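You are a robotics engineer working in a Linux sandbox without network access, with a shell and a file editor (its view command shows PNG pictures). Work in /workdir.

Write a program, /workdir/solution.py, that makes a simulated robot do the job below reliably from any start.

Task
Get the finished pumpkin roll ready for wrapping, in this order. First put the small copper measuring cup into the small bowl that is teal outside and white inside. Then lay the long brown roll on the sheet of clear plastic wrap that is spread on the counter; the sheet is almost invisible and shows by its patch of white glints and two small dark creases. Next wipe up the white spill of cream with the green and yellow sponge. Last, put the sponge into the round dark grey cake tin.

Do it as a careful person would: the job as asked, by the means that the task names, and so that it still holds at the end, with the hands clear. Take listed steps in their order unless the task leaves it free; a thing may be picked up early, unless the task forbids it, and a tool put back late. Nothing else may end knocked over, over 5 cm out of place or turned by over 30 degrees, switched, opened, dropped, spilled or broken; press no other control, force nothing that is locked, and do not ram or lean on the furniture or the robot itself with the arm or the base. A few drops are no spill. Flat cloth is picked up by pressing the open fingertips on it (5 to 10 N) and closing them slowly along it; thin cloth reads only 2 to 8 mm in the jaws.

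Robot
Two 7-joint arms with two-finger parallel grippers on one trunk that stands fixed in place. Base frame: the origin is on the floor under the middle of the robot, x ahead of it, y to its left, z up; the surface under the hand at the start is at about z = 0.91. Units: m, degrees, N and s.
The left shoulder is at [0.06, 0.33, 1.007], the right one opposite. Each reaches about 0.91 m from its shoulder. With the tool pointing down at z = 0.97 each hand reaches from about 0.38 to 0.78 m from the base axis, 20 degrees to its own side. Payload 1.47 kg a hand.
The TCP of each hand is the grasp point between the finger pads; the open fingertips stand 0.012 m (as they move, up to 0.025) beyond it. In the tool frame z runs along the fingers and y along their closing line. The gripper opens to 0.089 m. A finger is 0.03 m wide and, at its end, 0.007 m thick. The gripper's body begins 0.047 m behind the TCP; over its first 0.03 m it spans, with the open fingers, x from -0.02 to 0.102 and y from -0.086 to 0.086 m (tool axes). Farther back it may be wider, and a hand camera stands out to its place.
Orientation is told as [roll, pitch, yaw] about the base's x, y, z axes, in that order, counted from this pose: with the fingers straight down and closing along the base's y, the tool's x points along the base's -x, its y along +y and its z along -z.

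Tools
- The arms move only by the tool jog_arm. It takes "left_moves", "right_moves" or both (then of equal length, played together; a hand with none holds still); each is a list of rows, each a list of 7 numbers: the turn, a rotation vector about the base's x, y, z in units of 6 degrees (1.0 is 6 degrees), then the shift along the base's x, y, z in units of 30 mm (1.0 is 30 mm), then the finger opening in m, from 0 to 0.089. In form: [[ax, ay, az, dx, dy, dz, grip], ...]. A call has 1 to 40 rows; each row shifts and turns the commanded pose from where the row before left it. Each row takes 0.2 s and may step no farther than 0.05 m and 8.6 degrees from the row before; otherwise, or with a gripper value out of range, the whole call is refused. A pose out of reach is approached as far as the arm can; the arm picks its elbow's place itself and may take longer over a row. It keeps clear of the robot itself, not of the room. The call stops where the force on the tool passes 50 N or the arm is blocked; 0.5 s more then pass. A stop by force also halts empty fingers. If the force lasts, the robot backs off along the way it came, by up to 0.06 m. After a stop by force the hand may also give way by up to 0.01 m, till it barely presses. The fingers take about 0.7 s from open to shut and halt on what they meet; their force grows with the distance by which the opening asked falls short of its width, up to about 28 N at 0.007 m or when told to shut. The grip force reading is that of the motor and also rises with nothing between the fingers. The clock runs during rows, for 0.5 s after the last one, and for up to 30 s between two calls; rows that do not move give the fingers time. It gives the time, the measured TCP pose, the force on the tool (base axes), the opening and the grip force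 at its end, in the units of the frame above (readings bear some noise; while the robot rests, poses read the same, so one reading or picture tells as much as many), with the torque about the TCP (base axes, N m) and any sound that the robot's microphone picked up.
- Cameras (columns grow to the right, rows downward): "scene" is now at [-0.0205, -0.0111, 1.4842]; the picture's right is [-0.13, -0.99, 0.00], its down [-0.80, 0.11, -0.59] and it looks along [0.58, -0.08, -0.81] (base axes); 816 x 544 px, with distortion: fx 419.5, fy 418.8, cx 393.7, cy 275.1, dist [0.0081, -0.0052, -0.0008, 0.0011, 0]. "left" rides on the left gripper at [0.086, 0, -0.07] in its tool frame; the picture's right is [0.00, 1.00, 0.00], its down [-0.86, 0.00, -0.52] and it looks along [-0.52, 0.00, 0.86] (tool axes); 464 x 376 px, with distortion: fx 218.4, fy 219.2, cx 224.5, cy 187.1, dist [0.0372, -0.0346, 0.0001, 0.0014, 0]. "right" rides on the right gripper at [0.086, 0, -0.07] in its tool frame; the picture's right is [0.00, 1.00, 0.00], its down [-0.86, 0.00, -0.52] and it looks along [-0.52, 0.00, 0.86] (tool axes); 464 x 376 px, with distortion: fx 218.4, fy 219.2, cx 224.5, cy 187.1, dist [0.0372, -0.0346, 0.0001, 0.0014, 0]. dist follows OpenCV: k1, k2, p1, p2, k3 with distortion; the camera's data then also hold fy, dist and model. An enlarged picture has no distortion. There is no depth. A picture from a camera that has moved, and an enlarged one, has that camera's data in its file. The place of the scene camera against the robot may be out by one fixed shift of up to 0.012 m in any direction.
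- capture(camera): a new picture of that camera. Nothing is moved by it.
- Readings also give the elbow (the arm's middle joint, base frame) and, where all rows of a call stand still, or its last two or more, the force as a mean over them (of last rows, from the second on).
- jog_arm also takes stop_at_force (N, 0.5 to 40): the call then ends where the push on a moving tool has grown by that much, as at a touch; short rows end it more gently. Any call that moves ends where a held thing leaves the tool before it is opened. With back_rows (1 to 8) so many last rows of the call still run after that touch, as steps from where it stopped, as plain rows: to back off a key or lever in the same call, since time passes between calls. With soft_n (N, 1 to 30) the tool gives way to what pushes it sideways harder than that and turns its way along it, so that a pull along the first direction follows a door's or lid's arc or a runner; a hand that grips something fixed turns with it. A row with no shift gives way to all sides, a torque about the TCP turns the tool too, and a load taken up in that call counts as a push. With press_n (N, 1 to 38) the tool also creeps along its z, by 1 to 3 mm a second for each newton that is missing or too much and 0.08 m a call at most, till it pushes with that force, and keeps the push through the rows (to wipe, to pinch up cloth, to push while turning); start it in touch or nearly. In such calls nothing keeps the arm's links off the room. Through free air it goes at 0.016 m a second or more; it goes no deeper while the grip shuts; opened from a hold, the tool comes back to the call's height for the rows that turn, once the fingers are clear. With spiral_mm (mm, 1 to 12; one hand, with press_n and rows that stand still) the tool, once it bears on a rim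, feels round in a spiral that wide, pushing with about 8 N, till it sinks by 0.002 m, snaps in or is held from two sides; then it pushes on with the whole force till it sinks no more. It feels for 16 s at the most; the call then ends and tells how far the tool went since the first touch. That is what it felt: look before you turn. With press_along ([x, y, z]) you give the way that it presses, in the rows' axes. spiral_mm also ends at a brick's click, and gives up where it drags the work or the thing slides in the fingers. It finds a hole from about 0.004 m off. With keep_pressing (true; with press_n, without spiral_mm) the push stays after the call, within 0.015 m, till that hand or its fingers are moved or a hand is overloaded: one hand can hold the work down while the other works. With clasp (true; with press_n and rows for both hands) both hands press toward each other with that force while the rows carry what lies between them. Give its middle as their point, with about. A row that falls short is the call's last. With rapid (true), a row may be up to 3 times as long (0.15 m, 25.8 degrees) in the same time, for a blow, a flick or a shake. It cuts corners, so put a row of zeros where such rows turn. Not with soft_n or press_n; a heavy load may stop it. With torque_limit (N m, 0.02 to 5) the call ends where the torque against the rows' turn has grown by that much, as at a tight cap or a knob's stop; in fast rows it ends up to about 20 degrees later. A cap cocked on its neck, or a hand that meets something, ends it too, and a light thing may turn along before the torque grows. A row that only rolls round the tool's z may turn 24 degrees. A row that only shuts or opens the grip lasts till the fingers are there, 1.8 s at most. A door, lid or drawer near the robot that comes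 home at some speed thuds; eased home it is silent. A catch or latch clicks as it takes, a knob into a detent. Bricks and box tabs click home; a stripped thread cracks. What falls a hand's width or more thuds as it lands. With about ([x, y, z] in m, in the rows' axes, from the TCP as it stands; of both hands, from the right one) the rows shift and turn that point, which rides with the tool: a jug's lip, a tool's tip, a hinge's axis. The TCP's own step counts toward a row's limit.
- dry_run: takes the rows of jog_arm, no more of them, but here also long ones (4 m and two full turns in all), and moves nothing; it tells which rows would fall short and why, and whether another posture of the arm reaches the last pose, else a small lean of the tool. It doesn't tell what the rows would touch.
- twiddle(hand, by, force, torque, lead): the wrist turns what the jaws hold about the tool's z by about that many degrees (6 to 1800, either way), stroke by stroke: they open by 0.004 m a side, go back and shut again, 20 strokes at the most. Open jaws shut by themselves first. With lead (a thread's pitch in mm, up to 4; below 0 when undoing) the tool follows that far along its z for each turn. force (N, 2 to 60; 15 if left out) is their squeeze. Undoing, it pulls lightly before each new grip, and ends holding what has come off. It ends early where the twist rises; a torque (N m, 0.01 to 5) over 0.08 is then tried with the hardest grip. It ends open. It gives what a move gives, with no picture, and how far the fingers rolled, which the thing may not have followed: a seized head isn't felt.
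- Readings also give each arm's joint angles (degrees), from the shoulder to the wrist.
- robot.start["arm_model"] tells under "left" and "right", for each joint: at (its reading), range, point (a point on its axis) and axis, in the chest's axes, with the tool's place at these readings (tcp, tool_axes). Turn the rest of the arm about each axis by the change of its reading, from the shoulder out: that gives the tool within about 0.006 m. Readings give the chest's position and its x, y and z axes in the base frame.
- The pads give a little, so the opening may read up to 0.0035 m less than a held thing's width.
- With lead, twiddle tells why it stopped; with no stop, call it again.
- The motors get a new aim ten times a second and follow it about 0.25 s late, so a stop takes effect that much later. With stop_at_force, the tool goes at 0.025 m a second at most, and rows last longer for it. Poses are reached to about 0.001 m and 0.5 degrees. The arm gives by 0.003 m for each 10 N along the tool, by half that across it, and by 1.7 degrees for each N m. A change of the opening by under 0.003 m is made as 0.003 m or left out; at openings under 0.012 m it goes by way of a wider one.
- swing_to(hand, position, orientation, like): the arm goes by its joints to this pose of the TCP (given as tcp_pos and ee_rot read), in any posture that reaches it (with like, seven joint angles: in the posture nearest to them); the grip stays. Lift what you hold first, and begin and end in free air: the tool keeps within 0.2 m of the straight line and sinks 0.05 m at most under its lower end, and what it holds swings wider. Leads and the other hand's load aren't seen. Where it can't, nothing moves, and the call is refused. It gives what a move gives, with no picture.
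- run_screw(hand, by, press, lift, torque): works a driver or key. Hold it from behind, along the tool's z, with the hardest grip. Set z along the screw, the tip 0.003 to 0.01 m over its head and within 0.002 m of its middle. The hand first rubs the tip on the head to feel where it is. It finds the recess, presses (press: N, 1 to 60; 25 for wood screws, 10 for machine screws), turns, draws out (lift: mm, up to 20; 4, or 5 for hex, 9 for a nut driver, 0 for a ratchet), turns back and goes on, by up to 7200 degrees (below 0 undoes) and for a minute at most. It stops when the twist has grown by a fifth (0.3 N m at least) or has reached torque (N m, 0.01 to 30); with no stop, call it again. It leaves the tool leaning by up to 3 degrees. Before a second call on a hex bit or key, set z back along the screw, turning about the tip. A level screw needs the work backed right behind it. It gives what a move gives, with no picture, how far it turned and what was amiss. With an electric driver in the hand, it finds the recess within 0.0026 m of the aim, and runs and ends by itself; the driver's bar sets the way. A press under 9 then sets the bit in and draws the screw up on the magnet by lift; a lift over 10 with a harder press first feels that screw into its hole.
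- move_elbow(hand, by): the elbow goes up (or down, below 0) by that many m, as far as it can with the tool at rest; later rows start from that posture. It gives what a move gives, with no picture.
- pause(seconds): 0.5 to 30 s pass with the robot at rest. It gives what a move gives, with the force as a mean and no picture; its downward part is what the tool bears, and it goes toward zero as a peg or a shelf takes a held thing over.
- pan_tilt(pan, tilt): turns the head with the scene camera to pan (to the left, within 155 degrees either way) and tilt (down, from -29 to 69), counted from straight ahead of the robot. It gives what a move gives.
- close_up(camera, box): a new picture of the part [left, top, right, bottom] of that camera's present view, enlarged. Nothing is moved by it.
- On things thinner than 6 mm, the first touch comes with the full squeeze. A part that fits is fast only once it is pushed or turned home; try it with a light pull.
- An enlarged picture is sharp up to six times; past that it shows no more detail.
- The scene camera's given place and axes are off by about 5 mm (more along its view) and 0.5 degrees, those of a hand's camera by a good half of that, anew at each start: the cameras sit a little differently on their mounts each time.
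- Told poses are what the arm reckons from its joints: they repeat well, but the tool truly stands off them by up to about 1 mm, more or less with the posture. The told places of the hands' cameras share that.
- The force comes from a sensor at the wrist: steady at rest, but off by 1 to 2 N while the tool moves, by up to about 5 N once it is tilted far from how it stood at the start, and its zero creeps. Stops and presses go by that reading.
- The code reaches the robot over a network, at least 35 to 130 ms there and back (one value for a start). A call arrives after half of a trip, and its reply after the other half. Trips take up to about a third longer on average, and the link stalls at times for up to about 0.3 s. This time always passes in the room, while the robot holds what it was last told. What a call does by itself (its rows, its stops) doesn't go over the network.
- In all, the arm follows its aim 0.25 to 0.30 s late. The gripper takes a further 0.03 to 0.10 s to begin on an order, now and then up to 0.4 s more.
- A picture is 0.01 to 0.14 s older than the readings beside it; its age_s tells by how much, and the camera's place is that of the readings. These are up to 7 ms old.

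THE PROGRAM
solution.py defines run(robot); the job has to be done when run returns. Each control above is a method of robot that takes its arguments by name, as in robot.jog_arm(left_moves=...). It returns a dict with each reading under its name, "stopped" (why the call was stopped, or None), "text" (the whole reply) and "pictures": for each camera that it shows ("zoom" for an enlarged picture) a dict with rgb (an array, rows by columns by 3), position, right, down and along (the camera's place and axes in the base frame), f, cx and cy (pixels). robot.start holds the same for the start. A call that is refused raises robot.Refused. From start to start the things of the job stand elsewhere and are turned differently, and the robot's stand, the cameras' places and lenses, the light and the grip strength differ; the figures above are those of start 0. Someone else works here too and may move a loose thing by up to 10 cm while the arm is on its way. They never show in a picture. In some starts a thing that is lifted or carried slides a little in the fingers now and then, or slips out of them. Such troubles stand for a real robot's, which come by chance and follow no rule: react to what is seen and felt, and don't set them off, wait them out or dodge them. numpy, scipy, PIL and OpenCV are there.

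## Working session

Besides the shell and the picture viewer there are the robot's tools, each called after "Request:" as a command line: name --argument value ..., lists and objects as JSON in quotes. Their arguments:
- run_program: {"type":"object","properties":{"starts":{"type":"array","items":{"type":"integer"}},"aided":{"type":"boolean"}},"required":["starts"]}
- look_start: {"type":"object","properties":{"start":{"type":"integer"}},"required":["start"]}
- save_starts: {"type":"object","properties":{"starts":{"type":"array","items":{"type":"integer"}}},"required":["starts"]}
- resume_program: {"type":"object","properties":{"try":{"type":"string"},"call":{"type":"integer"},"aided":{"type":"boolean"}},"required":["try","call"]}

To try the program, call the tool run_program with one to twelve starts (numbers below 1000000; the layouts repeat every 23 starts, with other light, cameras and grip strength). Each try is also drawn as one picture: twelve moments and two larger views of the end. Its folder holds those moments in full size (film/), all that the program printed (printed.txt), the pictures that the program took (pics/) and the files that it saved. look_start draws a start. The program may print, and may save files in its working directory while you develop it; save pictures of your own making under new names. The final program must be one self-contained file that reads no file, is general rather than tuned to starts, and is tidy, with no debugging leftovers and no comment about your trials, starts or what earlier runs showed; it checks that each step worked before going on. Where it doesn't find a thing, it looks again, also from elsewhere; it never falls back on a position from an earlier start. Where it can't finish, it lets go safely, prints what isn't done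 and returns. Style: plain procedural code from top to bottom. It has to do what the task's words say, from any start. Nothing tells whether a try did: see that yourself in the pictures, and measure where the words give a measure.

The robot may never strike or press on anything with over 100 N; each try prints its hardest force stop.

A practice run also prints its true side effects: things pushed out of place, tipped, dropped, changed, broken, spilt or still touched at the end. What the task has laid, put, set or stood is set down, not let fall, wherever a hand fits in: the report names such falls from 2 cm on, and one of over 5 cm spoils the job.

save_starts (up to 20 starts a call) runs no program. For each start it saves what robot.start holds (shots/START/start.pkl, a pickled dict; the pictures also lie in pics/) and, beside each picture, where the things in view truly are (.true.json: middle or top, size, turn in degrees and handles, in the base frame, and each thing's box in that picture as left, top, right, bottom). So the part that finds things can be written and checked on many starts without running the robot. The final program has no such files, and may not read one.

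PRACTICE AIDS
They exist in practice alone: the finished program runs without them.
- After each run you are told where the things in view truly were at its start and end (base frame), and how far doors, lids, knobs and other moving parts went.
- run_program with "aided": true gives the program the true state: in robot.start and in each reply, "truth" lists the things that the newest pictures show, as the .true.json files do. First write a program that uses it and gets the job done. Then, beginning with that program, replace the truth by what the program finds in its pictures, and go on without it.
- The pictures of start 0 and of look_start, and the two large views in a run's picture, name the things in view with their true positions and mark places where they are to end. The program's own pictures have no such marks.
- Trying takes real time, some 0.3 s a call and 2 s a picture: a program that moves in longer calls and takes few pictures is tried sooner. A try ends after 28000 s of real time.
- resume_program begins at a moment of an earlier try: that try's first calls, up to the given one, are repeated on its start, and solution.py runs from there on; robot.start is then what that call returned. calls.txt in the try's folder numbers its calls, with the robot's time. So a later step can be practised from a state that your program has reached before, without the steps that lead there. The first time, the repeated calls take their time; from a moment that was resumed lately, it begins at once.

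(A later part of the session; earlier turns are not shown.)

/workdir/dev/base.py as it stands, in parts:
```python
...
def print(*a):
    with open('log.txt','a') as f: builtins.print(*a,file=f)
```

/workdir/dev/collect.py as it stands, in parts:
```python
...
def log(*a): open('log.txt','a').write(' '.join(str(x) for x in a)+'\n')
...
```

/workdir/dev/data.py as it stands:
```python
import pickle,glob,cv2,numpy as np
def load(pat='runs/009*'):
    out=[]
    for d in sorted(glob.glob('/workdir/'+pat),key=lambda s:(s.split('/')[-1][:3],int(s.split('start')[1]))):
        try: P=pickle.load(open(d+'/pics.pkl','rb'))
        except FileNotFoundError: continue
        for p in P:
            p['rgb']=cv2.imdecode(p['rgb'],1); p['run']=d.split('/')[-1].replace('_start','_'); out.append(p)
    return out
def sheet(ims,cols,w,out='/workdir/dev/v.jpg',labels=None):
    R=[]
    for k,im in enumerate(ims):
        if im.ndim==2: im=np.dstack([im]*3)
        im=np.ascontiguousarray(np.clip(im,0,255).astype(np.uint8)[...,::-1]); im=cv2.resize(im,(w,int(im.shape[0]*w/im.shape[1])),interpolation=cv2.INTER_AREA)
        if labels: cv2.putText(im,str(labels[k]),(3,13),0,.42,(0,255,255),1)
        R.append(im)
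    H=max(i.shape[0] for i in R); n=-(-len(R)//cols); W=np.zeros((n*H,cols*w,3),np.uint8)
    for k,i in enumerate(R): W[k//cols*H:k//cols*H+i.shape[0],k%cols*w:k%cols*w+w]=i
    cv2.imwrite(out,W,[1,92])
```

```bash
mkdir -p /workdir/src; cd /workdir/src; cat > vision.py <<'E'
import cv2
import numpy as np
from scipy import ndimage
from scipy.spatial.transform import Rotation

# Measures of the things (m). Heights are counted from the floor.
TOP = 0.91
CUP_R, CUP_RIM = 0.027, TOP + 0.030
BOWL_R, BOWL_RIM = 0.073, TOP + 0.068
TIN_R, TIN_RIM = 0.103, TOP + 0.075
ROLL_SIZE, ROLL_AXIS = (0.25, 0.08), TOP + 0.040
SPONGE_SIZE, SPONGE_TOP = (0.09, 0.06), TOP + 0.032
COUNTER = (0.12, 1.0, -1.1, 1.1)


# ---------------------------------------------------------------- pictures

def heading(degrees):
    return np.array([np.cos(np.radians(degrees)), np.sin(np.radians(degrees))])


def bearing(vector):
    return np.degrees(np.arctan2(vector[1], vector[0]))


def around(place, half):
    return place[0] - half, place[0] + half, place[1] - half, place[1] + half


def disc(radius):
    steps = np.arange(-int(radius), int(radius) + 1)
    return (np.hypot(*np.meshgrid(steps, steps)) <= radius).astype(np.uint8)


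def project(pic, points):
    """Pixel columns and rows of points in the base frame."""
    offset = points - pic['position']
    depth = np.maximum(offset @ pic['along'], 1e-3)
    x, y = offset @ pic['right'] / depth, offset @ pic['down'] / depth
    k1, k2, p1, p2, k3 = pic.get('dist', np.zeros(5))
    r2 = np.minimum(x * x + y * y, 2.5)
    gain = 1 + r2 * (k1 + r2 * (k2 + r2 * k3))
    u = (x * gain + 2 * p1 * x * y + p2 * (r2 + 2 * x * x)) * pic['f'] + pic['cx']
    v = (y * gain + 2 * p2 * x * y + p1 * (r2 + 2 * y * y)) * pic.get('fy', pic['f']) + pic['cy']
    return u.astype(np.float32), v.astype(np.float32)


def tones(rgb):
    """Redness, blueness and brightness (logarithms), counted from the beige of the counter."""
    r, g, b = np.moveaxis(np.log(rgb.astype(np.float32) + 8), 2, 0)
    beige = (abs(r - g - 0.17) < 0.14) & (abs(b - g + 0.27) < 0.19) & (g > 4.5)
    values = np.dstack([r - g, b - g, g])
    return values - np.median(values[beige] if beige.any() else values.reshape(-1, 3), axis=0)


def flatten(pic, image, z, area, cell):
    """An image as seen from straight above on the plane z (NaN out of view), with each cell's x, y."""
    x, y = np.meshgrid(np.arange(area[0], area[1], cell), np.arange(area[2], area[3], cell), indexing='ij')
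    u, v = project(pic, np.dstack([x, y, np.full_like(x, z)]))
    flat = cv2.remap(image, u, v, cv2.INTER_LINEAR, borderMode=cv2.BORDER_REPLICATE)
    flat[(u < 0) | (v < 0) | (u > image.shape[1] - 1) | (v > image.shape[0] - 1)] = np.nan
    return flat, np.dstack([x, y])


def plan(pic, z, area, cell):
    flat, xy = flatten(pic, tones(pic['rgb']), z, area, cell)
    return *np.moveaxis(flat, 2, 0), xy


def is_bare(red, blue, light):
    return (abs(red + 0.02) < 0.13) & (abs(blue - 0.03) < 0.2) & (abs(light + 0.05) < 0.5)


def ring_match(channels, radius):
    """For each cell, the share of a circle round it along which an edge runs."""
    edges = 0
    for channel in channels:
        smooth = cv2.GaussianBlur(channel, (5, 5), 0.8)
        gx, gy = cv2.Sobel(smooth, -1, 1, 0) / 8, cv2.Sobel(smooth, -1, 0, 1) / 8
        edges = edges + np.nan_to_num(gx + 1j * gy) ** 2
    edges = edges / (abs(edges) + 0.03 ** 2)
    steps = np.arange(-int(radius) - 2, int(radius) + 3)
    offset = steps[None, :] + 1j * steps[:, None]
    weight = np.exp(-((abs(offset) - radius) / 0.8) ** 2)
    kernel = weight / weight.sum() * np.exp(2j * np.angle(offset))
    return cv2.filter2D(edges.real, -1, kernel.real) + cv2.filter2D(edges.imag, -1, kernel.imag)


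def share(mask, inner, outer):
    """For each cell, the share of the mask between two distances from it."""
    kernel = disc(outer) - np.pad(disc(inner), int(outer) - int(inner)) * (inner > 0)
    return cv2.filter2D(mask.astype(np.float32), -1, kernel / kernel.sum(), borderType=cv2.BORDER_CONSTANT)


def peak(score, xy, least):
    """The place of the highest score, or None if that is too low."""
    i, j = np.unravel_index(np.argmax(score), score.shape)
    if score[i, j] < least:
        return None
    near = np.s_[max(i - 1, 0):i + 2, max(j - 1, 0):j + 2]
    weight = np.maximum(score[near] - 0.7 * score[i, j], 0)
    return {'xy': np.average(xy[near], (0, 1), weight), 'score': score[i, j]}


def blobs(mask, xy, least):
    """Middle, direction, length, width and area of each patch of the mask."""
    labels, count = ndimage.label(mask)
    cell = xy[1, 0, 0] - xy[0, 0, 0]
    for index in np.flatnonzero(np.bincount(labels[mask], minlength=1) * cell ** 2 > least):
        points = xy[labels == index]
        middle, sides, angle = cv2.minAreaRect((points * 1000).astype(np.float32))
        yield {'xy': np.array(middle) / 1000, 'yaw': (angle + 90 * (sides[1] > sides[0]) + 90) % 180 - 90,
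               'size': np.sort(sides)[::-1] / 1000 + cell, 'area': len(points) * cell ** 2,
               'points': points, 'mask': labels == index}


def best_sized(mask, xy, size):
    """The patch of the mask that is most like a full oblong of this size."""
    found = list(blobs(mask, xy, 0.5 * size[0] * size[1]))
    for blob in found:
        blob['score'] = blob['area'] / np.prod(blob['size']) - abs(np.log(blob['size'] / size)).sum()
    return max((blob for blob in found if blob['score'] > 0.3), key=lambda blob: blob['score'], default=None)


def tidy_mask(mask, close, thin):
    """The mask with gaps and holes filled, and thin parts taken off (in cells)."""
    mask = ndimage.binary_fill_holes(cv2.morphologyEx(mask.astype(np.uint8), cv2.MORPH_CLOSE, disc(close)))
    return cv2.morphologyEx(mask.astype(np.uint8), cv2.MORPH_OPEN, disc(thin)) > 0


# ---------------------------------------------------------------- the things

def is_copper(red, blue, light):
    return (red > 0.33) & (blue < -0.08) & (red > -0.62 * blue + 0.12) & (red + 0.3 * light > 0.2)


def see_cup(pic, area):
    """A small copper patch with plain ground round it; with its handle, if its rim shows as a circle."""
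    cell = 0.003
    red, blue, light, xy = plan(pic, CUP_RIM - 0.008, area, cell)
    copper = is_copper(red, blue, light)
    plain = (abs(red + 0.04) < 0.18) & (blue > -0.25) & (light > -0.7)
    inside, ring = share(copper, 0, CUP_R / cell), (1.6 * CUP_R / cell, 2.2 * CUP_R / cell)
    score = inside * np.clip(2 * share(plain, *ring) - 0.4, 0, 1) - 2 * share(copper, *ring)
    cup = peak(score, xy, 0.2)
    if cup is None:
        return None
    cell = 0.0015
    red, blue, light, xy = plan(pic, CUP_RIM, around(cup['xy'], 0.07), cell)
    close = np.linalg.norm(xy - cup['xy'], axis=2) < 0.018
    rim = peak(ring_match([red, blue, light], CUP_R / cell) * close, xy, 0.0)
    cup['rim'] = rim['score']
    cup['coarse'] = cup['xy']
    cup['xy'] = rim['xy']
    colours = np.nan_to_num(np.dstack([2 * red, blue, light]))
    contrast = []
    for yaw in range(0, 360, 5):
        along, across = (xy - rim['xy']) @ heading(yaw), (xy - rim['xy']) @ heading(yaw + 90)
        beside = abs(along - 0.038) < 0.006
        tab = colours[beside & (abs(across) < 0.007)].mean(axis=0)
        sides = [colours[beside & (abs(across - side) < 0.004)] for side in (-0.016, 0.016)]
        sides.append(colours[(abs(along - 0.054) < 0.004) & (abs(across) < 0.007)])
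        contrast.append(min(np.linalg.norm(tab - side.mean(axis=0)) for side in sides))
    cup['yaw'] = 5.0 * np.argmax(contrast)
    cup['con'] = max(contrast)
    return cup


def see_bowl(pic, area):
    """A circle of the bowl's size, white inside, with teal at its rim."""
    cell = 0.003
    red, blue, light, xy = plan(pic, BOWL_RIM, area, cell)
    radius = BOWL_R / cell
    white = share((abs(red + 0.1) < 0.13) & (blue > 0.04) & (light > -0.45), 0.5 * radius, 0.9 * radius)
    teal = share((red < -0.24) & (blue > 0.03) & (light > -1.1), 0.9 * radius, 1.4 * radius)
    b = peak(ring_match([2 * red, 2 * blue, light], radius) * np.clip(1.5 * white, 0, 1), xy, 0.0)
    i, j = np.round((b['xy'] - xy[0, 0]) / cell).astype(int) if np.isfinite(b['xy']).all() else (0, 0)
    b['teal'] = teal[i, j]; b['white'] = white[i, j]
    return b


def see_tin(pic, area):
    """A circle of the tin's size, dark grey inside, with counter round it."""
    cell = 0.004
    red, blue, light, xy = plan(pic, TIN_RIM, area, cell)
    radius = TIN_R / cell
    grey = share((abs(red + 0.1) < 0.17) & (blue > 0.05) & (light < -0.35), 0, 0.9 * radius)
    outside = share(is_bare(red, blue, light), 1.1 * radius, 1.4 * radius)
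    return peak(ring_match([red, blue, light], radius) * grey * np.clip(2.5 * outside, 0, 1), xy, 0.0)


def see_roll(pic, area):
    red, blue, light, xy = plan(pic, ROLL_AXIS, area, 0.002)
    crust = (red - 0.5 * blue > 0.2) & (red > 0.06) & (blue < -0.1) & (light + 0.8 * red > -0.45)
    return best_sized(tidy_mask(crust, 4, 10), xy, ROLL_SIZE)


def see_sponge(pic, area):
    red, blue, light, xy = plan(pic, SPONGE_TOP, area, 0.002)
    return best_sized(tidy_mask((red < -0.35) & (blue < 0.05), 2, 3), xy, SPONGE_SIZE)
E
cd ../dev; cat > ev.py <<'E'
import sys,pickle,json,time; sys.path.insert(0,'/workdir/src')
from data import *
import vision as V
def allpics(shots=True,pat='runs/009*'):
    P=load(pat)
    for run in set(p['run'] for p in P):
        T={}
        for p in P:
            if p['run']==run: T.update({t['name']:t for t in p['truth']})
        for p in P:
            if p['run']==run: p['all']=T
    if shots:
      for s in range(40):
        d=pickle.load(open(f'/workdir/shots/{s}/start.pkl','rb')); T={}
        for ss in (s%23,s%23+23):
          if ss<40:
            for c in ['scene','left','right']:
                for t in json.load(open(f'/workdir/shots/{ss}/pics/000_{c}.true.json'))['things']: T.setdefault(t['name'],t)
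        for c in ['scene','left','right']:
            p=dict(d['pictures'][c]); p.update(run='s%d'%s,cam=c,tag='start',all=T,truth=json.load(open(f'/workdir/shots/{s}/pics/000_{c}.true.json'))['things']); P.append(p)
    return P
KEY=dict(cup='cup',bowl='cereal',tin='tin',roll='roll',sponge='sponge')
def truth(p,name):
    t=[t for k,t in p['all'].items() if KEY[name] in k]
    if not t: return None
    t=t[0]; c=np.array(t['centre'][:2]); yaw=t.get('yaw',0)
    if name=='cup': c=c-.009*V.heading(yaw)
    return c,yaw,t
if __name__=='__main__':
    name=sys.argv[1]; P=allpics(); good=[];bad=[];miss=[]; t0=time.time()
    for p in P:
        t=truth(p,name)
        if t is None: continue
        r=getattr(V,'see_'+name)(p,V.COUNTER)
        u,v=V.project(p,np.r_[t[0],.95]); H,W=p['rgb'].shape[:2]; vis=any(KEY[name] in k['name'] for k in p['truth']) and 25<u<W-25 and 25<v<(H-25 if p['cam']=='scene' else 215)
        tag=p['run']+' '+p['cam']+' '+p['tag']
        if r is None:
            if vis: miss.append(tag)
            continue
        e=r['xy']-t[0]; ex={k:round(float(v),2) for k,v in r.items() if np.ndim(v)==0}
        if 'size' in r: ex['size']=np.round(r['size'],3).tolist()
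        if name=='cup': ex['dyaw']=round((r['yaw']-t[1]+180)%360-180)
        (good if np.linalg.norm(e)<.035 else bad).append((tag,np.round(e*1e3,1),ex,np.round(r['xy'],2),vis))
    print('good',len(good),'bad',len(bad),'miss',miss,'t',(time.time()-t0)/len(P))
    print('own looks'); [print('  ',*g[:3]) for g in good if g[0].endswith(name)]
    print('lowest'); [print('  ',*g[:3]) for g in sorted(good,key=lambda g:g[2]['score'])[:8]]
    print('worst'); [print('  ',*g[:3]) for g in sorted(good,key=lambda g:-np.linalg.norm(g[1]))[:4]]
    print('bad'); [print('  ',g[0],g[3],g[2],g[4]) for g in sorted(bad,key=lambda g:-g[2]['score'])[:12]]
E
python ev.py cup; python ev.py sponge
```

```text
good 169 bad 1 miss ['s5 scene start', 's17 scene start'] t 0.14371201992034913
own looks
   009_1 right cup [-5.4  1.7] {'score': 0.49, 'rim': 0.92, 'yaw': 355.0, 'con': 0.62, 'dyaw': 2}
   009_1 right cup [-4.7  1.7] {'score': 0.56, 'rim': 0.92, 'yaw': 355.0, 'con': 0.68, 'dyaw': 2}
   009_2 right cup [2.8 2.8] {'score': 0.46, 'rim': 0.91, 'yaw': 130.0, 'con': 0.57, 'dyaw': 2}
   009_2 right cup [0.1 1.9] {'score': 0.56, 'rim': 0.95, 'yaw': 130.0, 'con': 0.65, 'dyaw': 2}
   009_5 right cup [0.7 0.6] {'score': 0.36, 'rim': 0.89, 'yaw': 190.0, 'con': 0.33, 'dyaw': 0}
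   009_5 right cup [0.1 0.8] {'score': 0.51, 'rim': 0.91, 'yaw': 190.0, 'con': 0.25, 'dyaw': 0}
   009_6 right cup [-1.   2.2] {'score': 0.5, 'rim': 0.92, 'yaw': 100.0, 'con': 0.65, 'dyaw': -5}
   009_6 right cup [0.3 2.5] {'score': 0.56, 'rim': 0.92, 'yaw': 105.0, 'con': 0.7, 'dyaw': 0}
   009_8 right cup [ 6.  -0.2] {'score': 0.45, 'rim': 0.93, 'yaw': 195.0, 'con': 0.25, 'dyaw': 0}
   009_8 right cup [ 6.  -1.6] {'score': 0.58, 'rim': 0.95, 'yaw': 190.0, 'con': 0.32, 'dyaw': -5}
   009_10 right cup [11.   2.2] {'score': 0.46, 'rim': 0.92, 'yaw': 150.0, 'con': 0.54, 'dyaw': -1}
   009_10 right cup [8.2 1.8] {'score': 0.57, 'rim': 0.95, 'yaw': 150.0, 'con': 0.59, 'dyaw': -1}
   009_12 right cup [3.1 0.2] {'score': 0.46, 'rim': 0.9, 'yaw': 20.0, 'con': 0.64, 'dyaw': -1}
   009_12 right cup [3.1 1.2] {'score': 0.57, 'rim': 0.95, 'yaw': 20.0, 'con': 0.69, 'dyaw': -1}
   009_14 right cup [-2.2 -2.1] {'score': 0.45, 'rim': 0.88, 'yaw': 125.0, 'con': 0.7, 'dyaw': 0}
   009_14 right cup [-2.6 -1.8] {'score': 0.54, 'rim': 0.89, 'yaw': 125.0, 'con': 0.7, 'dyaw': 0}
   009_17 right cup [ 0.8 -0.9] {'score': 0.47, 'rim': 0.92, 'yaw': 135.0, 'con': 0.44, 'dyaw': -6}
   009_17 right cup [ 0.7 -0.8] {'score': 0.53, 'rim': 0.95, 'yaw': 130.0, 'con': 0.45, 'dyaw': -11}
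   009_20 right cup [0.9 2.2] {'score': 0.49, 'rim': 0.91, 'yaw': 95.0, 'con': 0.6, 'dyaw': -5}
   009_20 right cup [1.7 0.7] {'score': 0.55, 'rim': 0.94, 'yaw': 95.0, 'con': 0.69, 'dyaw': -5}
lowest
   009_17 scene survey [-0.4  3.9] {'score': 0.21, 'rim': 0.22, 'yaw': 95.0, 'con': 0.22, 'dyaw': -46}
   s22 left start [-1.9 -0.7] {'score': 0.22, 'rim': 0.06, 'yaw': 145.0, 'con': 0.55, 'dyaw': -4}
   009_5 right wrap [1.7 2. ] {'score': 0.28, 'rim': 0.81, 'yaw': 190.0, 'con': 0.3, 'dyaw': 0}
   009_6 right bowl [1.2 7.2] {'score': 0.32, 'rim': 0.86, 'yaw': 185.0, 'con': 0.48, 'dyaw': 80}
   009_2 right survey [0.1 1.6] {'score': 0.36, 'rim': 0.89, 'yaw': 125.0, 'con': 0.28, 'dyaw': -3}
   009_5 right cup [0.7 0.6] {'score': 0.36, 'rim': 0.89, 'yaw': 190.0, 'con': 0.33, 'dyaw': 0}
   s28 scene start [6.6 9. ] {'score': 0.38, 'rim': 0.29, 'yaw': 70.0, 'con': 0.12, 'dyaw': -120}
   009_14 right survey [-4.8 -0.1] {'score': 0.4, 'rim': 0.82, 'yaw': 120.0, 'con': 0.6, 'dyaw': -5}
worst
   s0 scene start [ 24.9 -14.2] {'score': 0.94, 'rim': 0.81, 'yaw': 175.0, 'con': 0.59, 'dyaw': -7}
   s27 scene start [ 24.6 -10. ] {'score': 0.93, 'rim': 0.85, 'yaw': 20.0, 'con': 0.9, 'dyaw': -1}
   s24 scene start [ 15.9 -19.5] {'score': 0.92, 'rim': 0.92, 'yaw': 355.0, 'con': 1.03, 'dyaw': 2}
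   s23 scene start [ 17.8 -17.1] {'score': 0.96, 'rim': 0.74, 'yaw': 180.0, 'con': 0.54, 'dyaw': -2}
bad
   s8 left start [0.96 0.76] {'score': 0.2, 'rim': 0.2, 'yaw': 0.0, 'con': 0.91, 'dyaw': 165} False
good 148 bad 0 miss [] t 0.11509295793680044
own looks
   009_1 left sponge [-1.  -2.7] {'yaw': -8.13, 'area': 0.01, 'score': 0.83, 'size': [0.093, 0.064]}
   009_2 left sponge [-0.1  1.2] {'yaw': -23.96, 'area': 0.01, 'score': 0.8, 'size': [0.095, 0.065]}
   009_5 right sponge [-4.   0.6] {'yaw': -73.3, 'area': 0.01, 'score': 0.87, 'size': [0.092, 0.063]}
   009_6 left sponge [-1.5  1.1] {'yaw': 14.04, 'area': 0.01, 'score': 0.84, 'size': [0.094, 0.064]}
   009_8 left sponge [4.4 0.4] {'yaw': -86.63, 'area': 0.01, 'score': 0.84, 'size': [0.093, 0.063]}
   009_10 left sponge [ 0.9 -1.7] {'yaw': 79.7, 'area': 0.01, 'score': 0.81, 'size': [0.093, 0.065]}
   009_12 left sponge [-1.9 -2.2] {'yaw': 81.87, 'area': 0.01, 'score': 0.81, 'size': [0.094, 0.065]}
   009_14 left sponge [-1.  2.] {'yaw': 0.0, 'area': 0.01, 'score': 0.92, 'size': [0.092, 0.062]}
   009_17 right sponge [-0.8  2.6] {'yaw': -12.53, 'area': 0.01, 'score': 0.77, 'size': [0.096, 0.066]}
   009_20 left sponge [-0.1 -0.8] {'yaw': -16.7, 'area': 0.01, 'score': 0.82, 'size': [0.094, 0.064]}
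lowest
   s11 right start [  8.6 -17.4] {'yaw': 54.46, 'area': 0.0, 'score': 0.37, 'size': [0.063, 0.06]}
   009_14 right bowl [  8. -26.] {'yaw': 0.0, 'area': 0.0, 'score': 0.39, 'size': [0.09, 0.038]}
   009_1 right cup [  3.1 -23.2] {'yaw': -9.46, 'area': 0.0, 'score': 0.56, 'size': [0.087, 0.055]}
   009_2 left spill [0.9 2.1] {'yaw': -23.96, 'area': 0.0, 'score': 0.56, 'size': [0.095, 0.065]}
   s24 left start [ 8.7 -0.4] {'yaw': -8.13, 'area': 0.0, 'score': 0.57, 'size': [0.07, 0.065]}
   s4 left start [6.7 2.2] {'yaw': -87.61, 'area': 0.0, 'score': 0.6, 'size': [0.097, 0.049]}
   s29 left start [ 6.5 -1.9] {'yaw': 14.04, 'area': 0.0, 'score': 0.6, 'size': [0.074, 0.065]}
   s8 left start [ 7. -5.] {'yaw': -90.0, 'area': 0.0, 'score': 0.61, 'size': [0.094, 0.046]}
worst
   009_14 right bowl [  8. -26.] {'yaw': 0.0, 'area': 0.0, 'score': 0.39, 'size': [0.09, 0.038]}
   009_1 right cup [  3.1 -23.2] {'yaw': -9.46, 'area': 0.0, 'score': 0.56, 'size': [0.087, 0.055]}
   s11 right start [  8.6 -17.4] {'yaw': 54.46, 'area': 0.0, 'score': 0.37, 'size': [0.063, 0.06]}
   s36 scene start [15.7 -0. ] {'yaw': 6.34, 'area': 0.01, 'score': 0.76, 'size': [0.097, 0.066]}
bad
```

```bash
cd /workdir/dev; python ev.py bowl 2>&1 | grep -v Warn; python ev.py tin; python ev.py roll
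```

```text
good 103 bad 157 miss [] t 0.13735906527592587
own looks
   009_1 right bowl [-5.2 -1.6] {'score': 0.94, 'teal': 0.0, 'white': 1.0}
   009_2 right bowl [-0.9  2.3] {'score': 0.94, 'teal': 0.0, 'white': 1.0}
   009_5 right bowl [-1.   2.8] {'score': 0.94, 'teal': 0.0, 'white': 1.0}
   009_6 right bowl [-2.   4.7] {'score': 0.95, 'teal': 0.0, 'white': 0.99}
   009_8 right bowl [6.7 0.2] {'score': 0.92, 'teal': 0.0, 'white': 0.97}
   009_10 right bowl [10.1  3.8] {'score': 0.87, 'teal': 0.0, 'white': 1.0}
   009_12 right bowl [4.1 3.9] {'score': 0.92, 'teal': 0.0, 'white': 1.0}
   009_14 right bowl [-2.1 -2.2] {'score': 0.94, 'teal': 0.0, 'white': 0.98}
   009_17 right bowl [2.3 0.2] {'score': 0.92, 'teal': 0.0, 'white': 1.0}
   009_20 right bowl [3.7 4. ] {'score': 0.91, 'teal': 0.0, 'white': 1.0}
lowest
   009_2 right survey [-1.3  5.1] {'score': 0.37, 'teal': 0.01, 'white': 0.52}
   s25 right start [-3.8 -9.8] {'score': 0.4, 'teal': 0.1, 'white': 0.55}
   009_17 right wrap [-4.  -5.9] {'score': 0.44, 'teal': 0.07, 'white': 0.6}
   009_14 right cup [-10.4 -13.9] {'score': 0.47, 'teal': 0.05, 'white': 0.62}
   s12 right start [-11.3  -4.6] {'score': 0.48, 'teal': 0.15, 'white': 0.67}
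   s2 right start [ 4.8 -3.8] {'score': 0.51, 'teal': 0.11, 'white': 0.6}
   s10 left start [-5.1 -1.6] {'score': 0.52, 'teal': 0.12, 'white': 0.72}
   s12 left start [-4.9 -2.2] {'score': 0.55, 'teal': 0.11, 'white': 0.68}
worst
   009_10 scene survey [31.5 -7.9] {'score': 0.81, 'teal': 0.16, 'white': 1.0}
   s10 scene start [31.5 -7.8] {'score': 0.82, 'teal': 0.17, 'white': 1.0}
   s23 scene start [ 28.4 -14. ] {'score': 0.84, 'teal': 0.18, 'white': 1.0}
   s24 scene start [ 25.5 -14.2] {'score': 0.86, 'teal': 0.19, 'white': 1.0}
bad
   s27 scene start [ 0.74 -0.44] {'score': 0.89, 'teal': 0.18, 'white': 1.0} True
   s0 scene start [ 0.72 -0.28] {'score': 0.85, 'teal': 0.17, 'white': 1.0} True
   s20 left start [0.69 0.17] {'score': 0.52, 'teal': 0.0, 'white': 0.83} False
   s38 right start [ 0.88 -0.17] {'score': 0.49, 'teal': -0.0, 'white': 0.97} False
   s14 left start [0.67 0.17] {'score': 0.47, 'teal': -0.0, 'white': 0.76} False
   s0 left start [0.68 0.16] {'score': 0.46, 'teal': 0.0, 'white': 0.77} False
   s15 left start [0.68 0.16] {'score': 0.45, 'teal': 0.0, 'white': 0.72} False
   s31 left start [0.7  0.23] {'score': 0.45, 'teal': -0.0, 'white': 0.8} False
   s38 left start [0.7  0.18] {'score': 0.45, 'teal': -0.0, 'white': 0.78} False
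   s1 left start [0.67 0.16] {'score': 0.44, 'teal': 0.0, 'white': 0.82} False
   s4 left start [0.68 0.18] {'score': 0.44, 'teal': -0.0, 'white': 0.72} False
   s5 left start [ 0.72 -0.13] {'score': 0.44, 'teal': 0.0, 'white': 0.75} False
good 171 bad 6 miss ['009_5 scene survey', '009_17 scene survey', 's4 left start', 's5 scene start', 's28 scene start'] t 0.1315463662147522
own looks
   009_1 right roll [-8.8 -0.8] {'yaw': 3.45, 'area': 0.02, 'score': 0.62, 'size': [0.27, 0.094]}
   009_2 right roll [-6.5  3.2] {'yaw': 5.01, 'area': 0.02, 'score': 0.66, 'size': [0.271, 0.092]}
   009_5 right roll [-6.  4.] {'yaw': 5.02, 'area': 0.02, 'score': 0.71, 'size': [0.262, 0.09]}
   009_6 right roll [-6.8  6.8] {'yaw': 5.81, 'area': 0.02, 'score': 0.57, 'size': [0.275, 0.097]}
   009_8 right roll [-0.4  4. ] {'yaw': 4.14, 'area': 0.02, 'score': 0.62, 'size': [0.274, 0.094]}
   009_10 right roll [2.8 6.4] {'yaw': 4.94, 'area': 0.02, 'score': 0.6, 'size': [0.28, 0.094]}
   009_12 right roll [-3.8  5.8] {'yaw': 5.47, 'area': 0.02, 'score': 0.63, 'size': [0.276, 0.092]}
   009_14 right roll [-5.6  0.6] {'yaw': 5.19, 'area': 0.02, 'score': 0.62, 'size': [0.272, 0.094]}
   009_17 right roll [-2.1  1.5] {'yaw': 5.08, 'area': 0.02, 'score': 0.68, 'size': [0.267, 0.091]}
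   009_20 right roll [-5.3  5.1] {'yaw': 5.44, 'area': 0.02, 'score': 0.6, 'size': [0.28, 0.094]}
lowest
   009_6 right cup [32.9  9.5] {'yaw': -11.94, 'area': 0.01, 'score': 0.3, 'size': [0.209, 0.1]}
   s34 scene start [10.9 10.6] {'yaw': 5.1, 'area': 0.03, 'score': 0.31, 'size': [0.31, 0.109]}
   009_17 right tin [ -6.1 -11.9] {'yaw': 8.37, 'area': 0.02, 'score': 0.32, 'size': [0.275, 0.114]}
   s10 left start [ 7.2 -0.1] {'yaw': 5.14, 'area': 0.02, 'score': 0.32, 'size': [0.266, 0.116]}
   s18 scene start [16.7  3.1] {'yaw': 6.1, 'area': 0.03, 'score': 0.32, 'size': [0.308, 0.106]}
   009_12 scene survey [16.9 10.2] {'yaw': 4.76, 'area': 0.03, 'score': 0.35, 'size': [0.293, 0.109]}
   s3 scene start [19.5  3.1] {'yaw': 5.76, 'area': 0.03, 'score': 0.35, 'size': [0.307, 0.104]}
   s11 scene start [24.7  4.1] {'yaw': 5.62, 'area': 0.03, 'score': 0.35, 'size': [0.306, 0.107]}
worst
   009_6 right cup [32.9  9.5] {'yaw': -11.94, 'area': 0.01, 'score': 0.3, 'size': [0.209, 0.1]}
   009_14 right bowl [32. -6.] {'yaw': 0.0, 'area': 0.01, 'score': 0.46, 'size': [0.19, 0.076]}
   s27 scene start [31.5 -5.2] {'yaw': 6.23, 'area': 0.03, 'score': 0.37, 'size': [0.313, 0.103]}
   s0 scene start [31.4 -3.6] {'yaw': 4.83, 'area': 0.03, 'score': 0.4, 'size': [0.315, 0.101]}
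bad
   009_8 right surveyz [ 0.35 -0.14] {'yaw': -11.31, 'area': 0.01, 'score': 0.54, 'size': [0.221, 0.086]} False
   009_6 right surveyz [ 0.34 -0.14] {'yaw': -11.31, 'area': 0.01, 'score': 0.52, 'size': [0.217, 0.085]} False
   009_6 right wrapz [ 0.31 -0.13] {'yaw': -17.1, 'area': 0.01, 'score': 0.4, 'size': [0.18, 0.081]} False
   009_8 right wrapz [ 0.32 -0.14] {'yaw': -17.45, 'area': 0.01, 'score': 0.35, 'size': [0.184, 0.085]} False
   009_10 left survey [ 0.34 -0.13] {'yaw': 20.92, 'area': 0.01, 'score': 0.31, 'size': [0.195, 0.087]} False
   009_14 left survey [ 0.33 -0.13] {'yaw': 21.04, 'area': 0.01, 'score': 0.31, 'size': [0.191, 0.087]} FalseTraceback (most recent call last):
  File "/workdir/dev/ev.py", line 34, in <module>
    r=getattr(V,'see_'+name)(p,V.COUNTER)
  File "/workdir/src/vision.py", line 189, in see_tin
    return peak(ring_match([red, blue, light], radius) * grey * np.clip(2.5 * outside, 0, 1), xy, 0.0)
  File "/workdir/src/vision.py", line 102, in peak
    return {'xy': np.average(xy[near], (0, 1), weight), 'score': score[i, j]}
                  ~~~~~~~~~~^^^^^^^^^^^^^^^^^^^^^^^^^^
    raise ZeroDivisionError(
        "Weights sum to zero, can't be normalized")
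ZeroDivisionError: Weights sum to zero, can't be normalized
```

```bash
cd /workdir/dev; cat > t1.py <<'E'
from ev import *
P=allpics(False); ims=[];lab=[]
for p in P:
    if (p['tag']=='roll' or p['tag']=='survey' and p['cam']=='scene') and p['run'] in ('009_1','009_5','009_6','009_10'):
        c,yaw,t=truth(p,'roll'); A=(c[0]-.18,c[0]+.18,c[1]-.11,c[1]+.11)
        im,xy=V.flatten(p,p['rgb'].astype(np.float32),V.ROLL_AXIS,A,.001); im=np.nan_to_num(im)
        red,blue,light,xy=V.plan(p,V.ROLL_AXIS,A,.001)
        m=(red - 0.5 * blue > 0.2) & (red > 0.06) & (blue < -0.1) & (light + 0.8 * red > -0.45)
        ims+=[im,np.nan_to_num(red)*400+80,-np.nan_to_num(blue)*300+60,m*255.]; lab+=[p['run']]*4
        if p['run']=='009_1': print(t)
sheet(ims,8,220,labels=lab)
E
python t1.py
```

```text
{'name': 'pumpkin roll', 'centre': [0.38, -0.161, 0.946], 'corners': [[0.507, -0.19, 0.947], [0.497, -0.11, 0.933], [0.253, -0.131, 0.953], [0.261, -0.213, 0.945]], 'top_z': 0.991}
{'name': 'pumpkin roll', 'centre': [0.38, -0.161, 0.946], 'corners': [[0.507, -0.19, 0.947], [0.497, -0.11, 0.933], [0.253, -0.131, 0.953], [0.261, -0.213, 0.945]], 'top_z': 0.991}
```

View /workdir/dev/v.jpg

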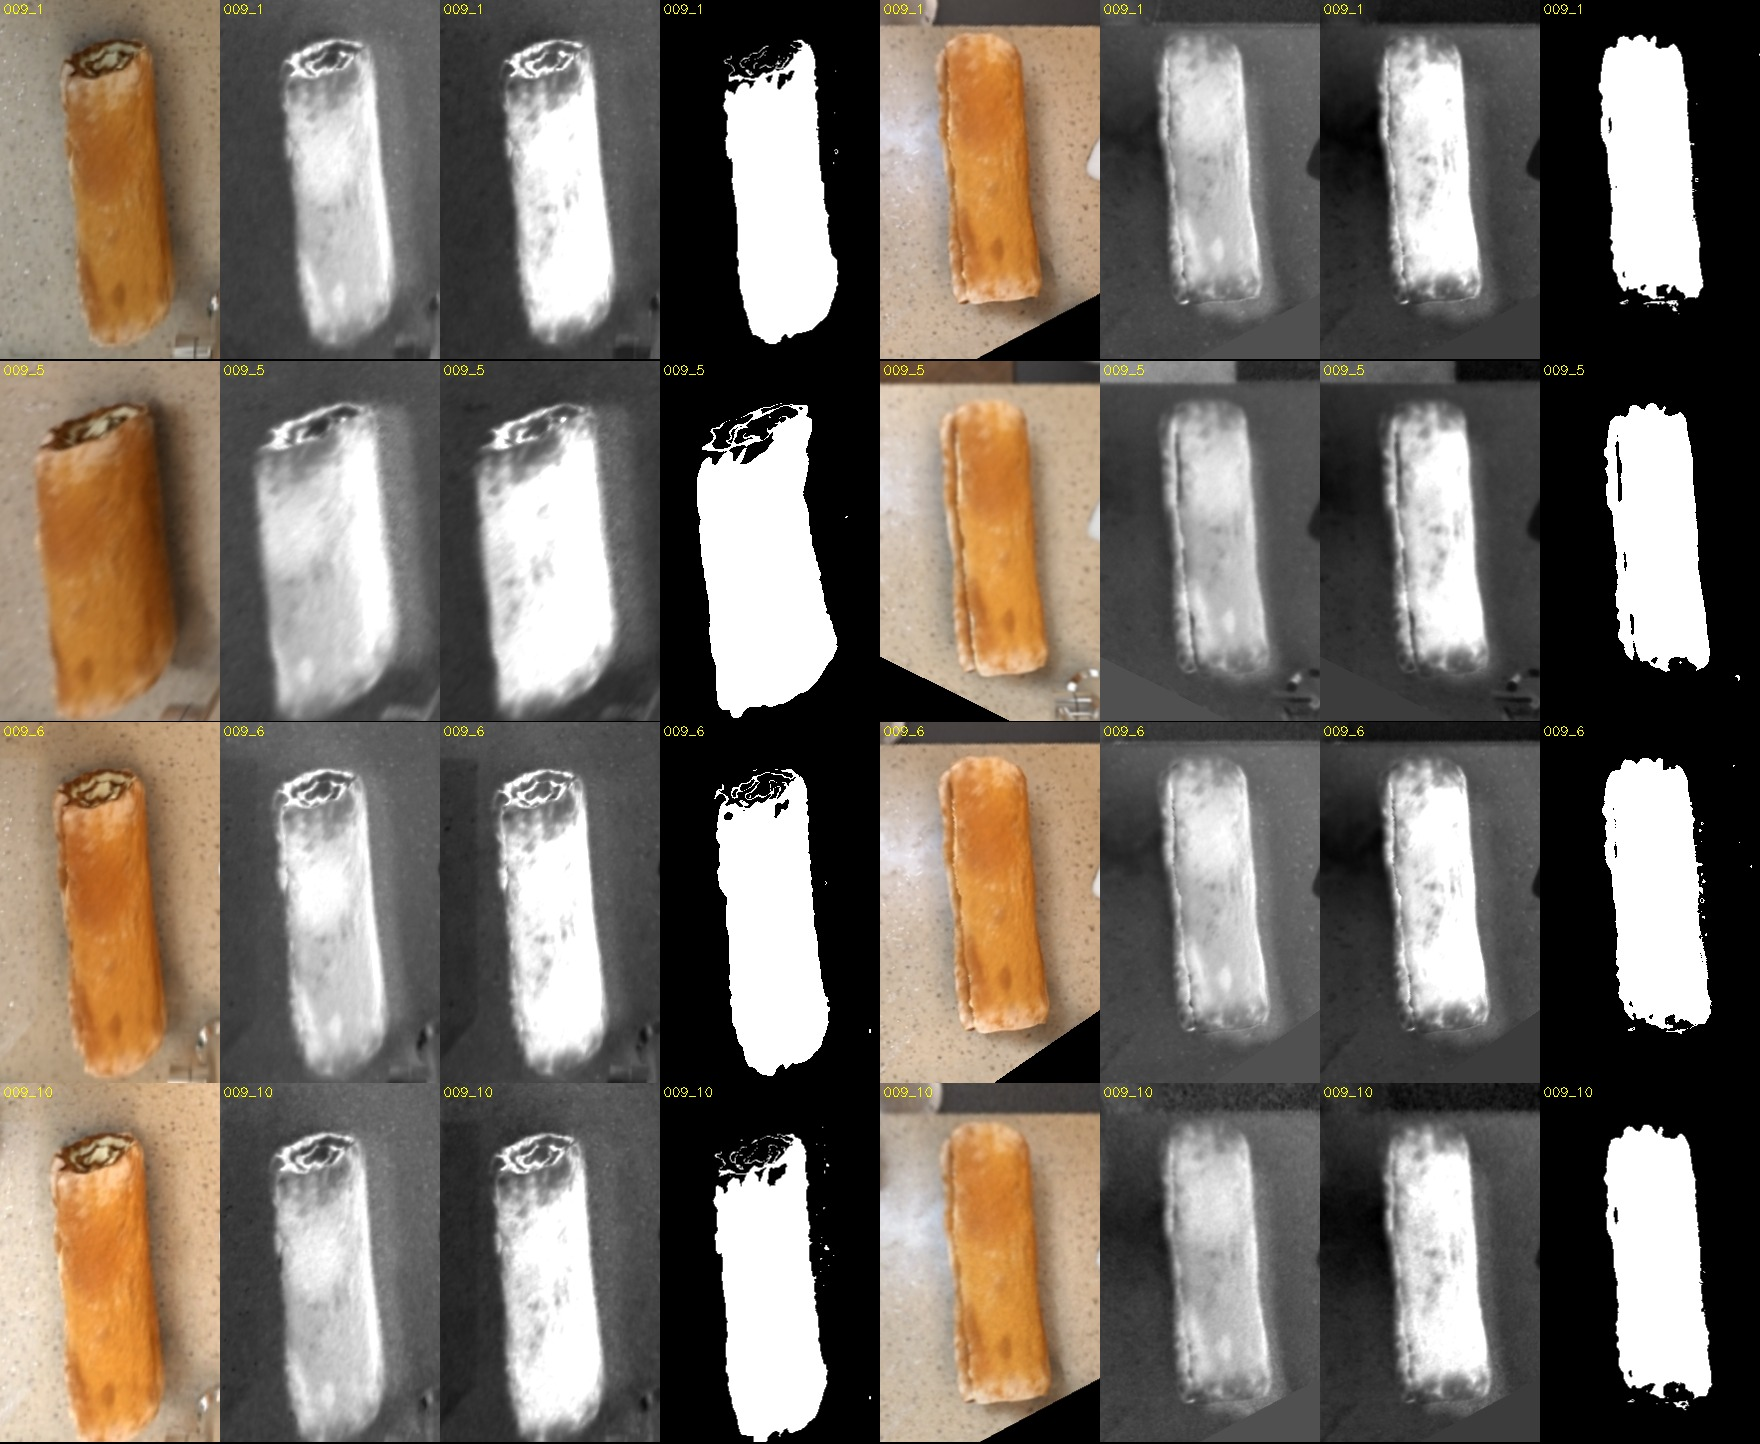

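```bash
cd /workdir/dev; cat > t2.py <<'E'
from ev import *
P=allpics(); ims=[];lab=[];R=[]
for p in P:
    t=truth(p,'roll')
    if t is None: continue
    c=t[0]+[-.035,.14]; u,v=V.project(p,np.r_[c,.91]); H,W=p['rgb'].shape[:2]
    if not(30<u<W-30 and 30<v<(H-30 if p['cam']=='scene' else 210)): continue
    A=V.around(c,.08)
    red,blue,light,xy=V.plan(p,V.TOP,A,.002); d=np.linalg.norm(xy-c,axis=2)
    f=np.dstack([red,blue,light]); i=np.nanmedian(f[d<.015],0); o=np.nanmedian(f[(d>.055)&(d<.07)],0)
    im,_=V.flatten(p,p['rgb'].astype(np.float32),V.TOP,A,.001)
    R.append((i[2]-o[2]+2*(i[1]-o[1]),p['run']+p['cam'][0]+p['tag'],np.round(i,2),np.round(i-o,2),np.nan_to_num(im)))
R.sort(key=lambda r:r[0]); print(len(R))
for r in R[:26]+R[-3:]: print(*r[1:4])
S=R[:30]+R[30::12]
sheet([r[4] for r in S],10,150,labels=[r[1] for r in S])
E
python t2.py 2>&1 | grep -v -i warn
```

```text
184
s18sstart [-0.05  0.04  0.2 ] [-0.05  0.05  0.04]
s16sstart [-0.06  0.06  0.24] [-0.05  0.05  0.04]
s19sstart [-0.05  0.05  0.21] [-0.06  0.06  0.05]
s29sstart [-0.05  0.05  0.23] [-0.05  0.06  0.05]
009_17rsponge [-0.06  0.07  0.21] [-0.05  0.05  0.07]
s13lstart [-0.06  0.07  0.14] [-0.05  0.06  0.07]
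009_17ssurvey [-0.06  0.07  0.19] [-0.06  0.06  0.07]
s12sstart [-0.06  0.07  0.29] [-0.06  0.07  0.07]
s17sstart [-0.06  0.07  0.2 ] [-0.05  0.06  0.09]
009_5ssurvey [-0.05  0.05  0.21] [-0.05  0.06  0.08]
s23sstart [-0.05  0.04  0.22] [-0.06  0.06  0.09]
s2rstart [-0.05  0.05  0.15] [-0.06  0.07  0.08]
s14rstart [-0.05  0.05  0.15] [-0.06  0.06  0.1 ]
s22lstart [-0.07  0.08  0.17] [-0.06  0.07  0.09]
s5sstart [-0.05  0.05  0.21] [-0.05  0.07  0.1 ]
s16lstart [-0.07  0.08  0.18] [-0.07  0.07  0.11]
s14sstart [-0.05  0.05  0.21] [-0.06  0.07  0.11]
s28sstart [-0.06  0.05  0.24] [-0.06  0.07  0.13]
s27lstart [-0.08  0.09  0.17] [-0.07  0.08  0.1 ]
s30sstart [-0.04  0.05  0.21] [-0.07  0.08  0.11]
s22sstart [-0.07  0.07  0.31] [-0.07  0.08  0.12]
s19lstart [-0.08  0.1   0.18] [-0.07  0.08  0.11]
s33sstart [-0.05  0.04  0.2 ] [-0.07  0.08  0.11]
s37sstart [-0.05  0.05  0.21] [-0.07  0.08  0.12]
s32lstart [-0.08  0.09  0.13] [-0.08  0.08  0.13]
s2lstart [-0.08  0.1   0.17] [-0.08  0.09  0.13]
s3sstart [-0.14  0.15  0.52] [-0.17  0.21  0.51]
009_20ssurvey [-0.13  0.16  0.6 ] [-0.17  0.22  0.51]
s6sstart [-0.15  0.19  0.47] [-0.18  0.24  0.48]
```

View /workdir/dev/v.jpg

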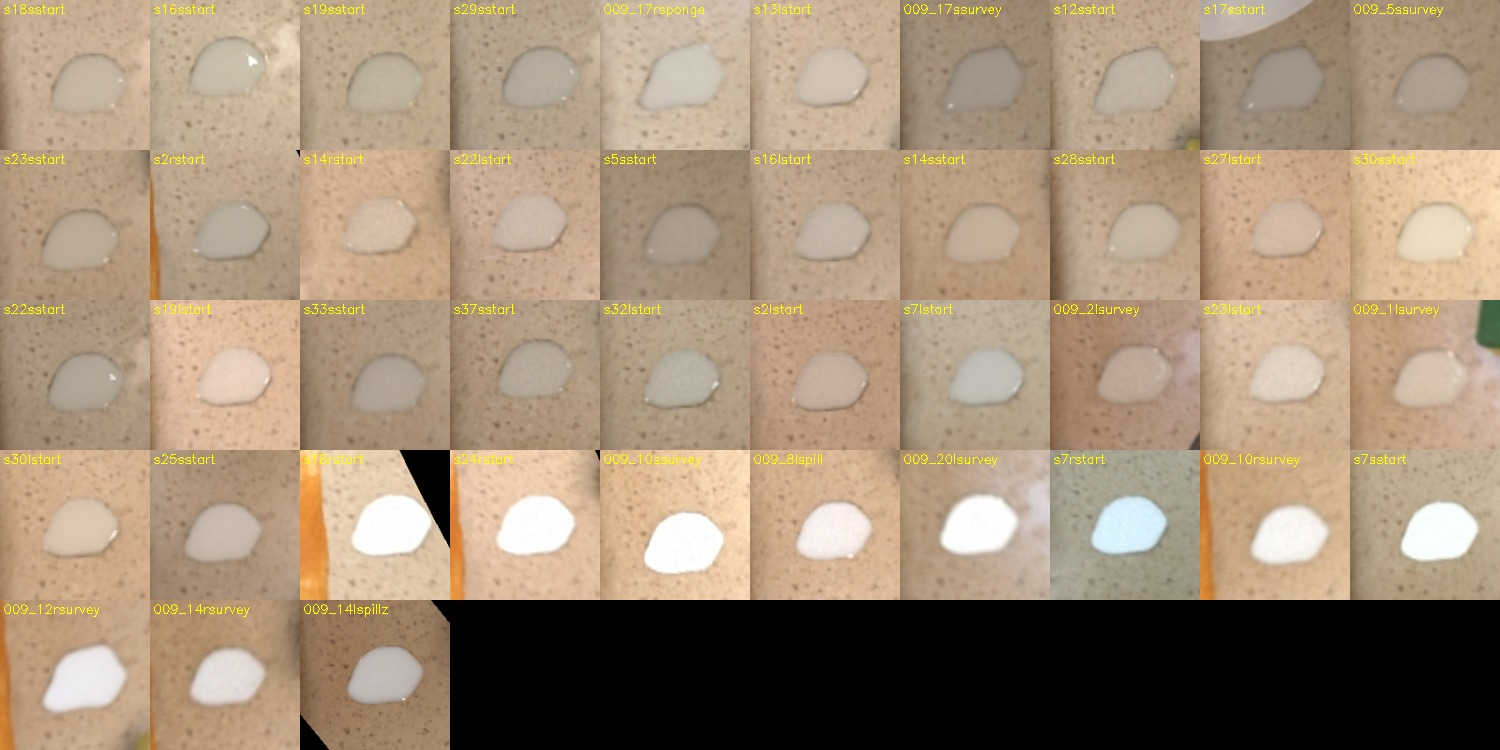

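```bash
cd /workdir/dev; cat > t3.py <<'E'
from ev import *
P=allpics(); 
from collections import defaultdict
D=defaultdict(list)
for p in P:
    t=truth(p,'roll')
    if t is None: continue
    o=t[0]-[.38,-.161]
    l=np.log(p['rgb'].astype(np.float32)+8); f=np.dstack([l[...,0]-l[...,1],l[...,2]-l[...,1],l[...,1]])
    fl,xy=V.flatten(p,f,.91,(.25+o[0],.6+o[0],-.52+o[1],.6+o[1]),.01); fl=fl[np.isfinite(fl[...,0])&(fl[...,2]>4.4)]
    if len(fl)<100: continue
    ref=f[0,0]-V.tones(p['rgb'])[0,0]
    D[p['run'],p['cam']].append((p['tag'],np.median(fl,0),ref))
for k in [('009_1','right'),('009_2','right'),('009_17','right')]:
    print(k); [print('  ',t,np.round(m,2),np.round(r,2)) for t,m,r in D[k]]
A=np.array([m for v in D.values() for t,m,r in v]); print(np.percentile(A,[0,1,5,50,95,99,100],axis=0).round(2))
for k,v in D.items():
    for t,m,r in v:
        if abs(m-r)[:2].max()>.05: print(k,t,m.round(2),r.round(2))
E
python t3.py 2>&1 | grep -v -i warn
```

```text
('009_1', 'right')
   survey [ 0.13 -0.15  5.25] [ 0.14 -0.15  5.21]
   surveyz [ 0.11 -0.13  5.08] [ 0.12 -0.14  5.08]
   wrap [ 0.13 -0.15  5.22] [ 0.13 -0.14  5.19]
   wrapz [ 0.12 -0.13  5.04] [ 0.12 -0.14  5.04]
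   cup [ 0.15 -0.17  5.07] [ 0.14 -0.16  5.09]
   cup [ 0.15 -0.16  5.08] [ 0.14 -0.15  5.12]
   bowl [ 0.12 -0.13  5.21] [ 0.15 -0.17  5.15]
   roll [ 0.13 -0.14  5.17] [ 0.14 -0.15  5.12]
('009_2', 'right')
   survey [ 0.09 -0.11  5.16] [ 0.11 -0.13  5.15]
   surveyz [ 0.08 -0.1   4.96] [ 0.09 -0.12  4.95]
   wrap [ 0.09 -0.12  5.12] [ 0.1  -0.12  5.1 ]
   wrapz [ 0.08 -0.1   4.9 ] [ 0.09 -0.12  4.89]
   cup [ 0.1  -0.12  5.1 ] [ 0.1  -0.12  5.07]
   cup [ 0.11 -0.14  4.94] [ 0.11 -0.13  4.91]
   bowl [ 0.09 -0.11  4.96] [ 0.11 -0.15  5.02]
   roll [ 0.09 -0.11  5.13] [ 0.11 -0.13  5.09]
('009_17', 'right')
   survey [ 0.1  -0.13  5.03] [ 0.11 -0.14  5.01]
   surveyz [ 0.09 -0.13  5.03] [ 0.1  -0.14  5.06]
   wrap [ 0.07 -0.09  5.22] [ 0.08 -0.11  5.2 ]
   wrapz [ 0.07 -0.09  5.08] [ 0.08 -0.1   5.06]
   cup [ 0.07 -0.09  5.18] [ 0.08 -0.11  5.16]
   cup [ 0.07 -0.09  5.16] [ 0.08 -0.1   5.15]
   bowl [ 0.07 -0.09  5.18] [ 0.09 -0.12  5.16]
   roll [ 0.1  -0.14  5.18] [ 0.1  -0.13  5.16]
   spill [ 0.1  -0.14  5.11] [ 0.1  -0.12  5.09]
   spillz [ 0.1  -0.14  4.97] [ 0.1  -0.14  4.96]
   sponge [ 0.09 -0.12  5.17] [ 0.1  -0.13  5.13]
   tin [ 0.11 -0.17  5.1 ] [ 0.13 -0.19  5.11]
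[[ 0.02 -0.28  4.84]
 [ 0.07 -0.24  4.86]
 [ 0.09 -0.24  4.96]
 [ 0.13 -0.17  5.11]
 [ 0.19 -0.11  5.25]
 [ 0.21 -0.09  5.33]
 [ 0.22 -0.09  5.42]]
('s14', 'scene') start [ 0.18 -0.22  5.03] [ 0.16 -0.17  5.  ]
('s25', 'scene') start [ 0.16 -0.19  5.06] [ 0.13 -0.13  5.02]
```

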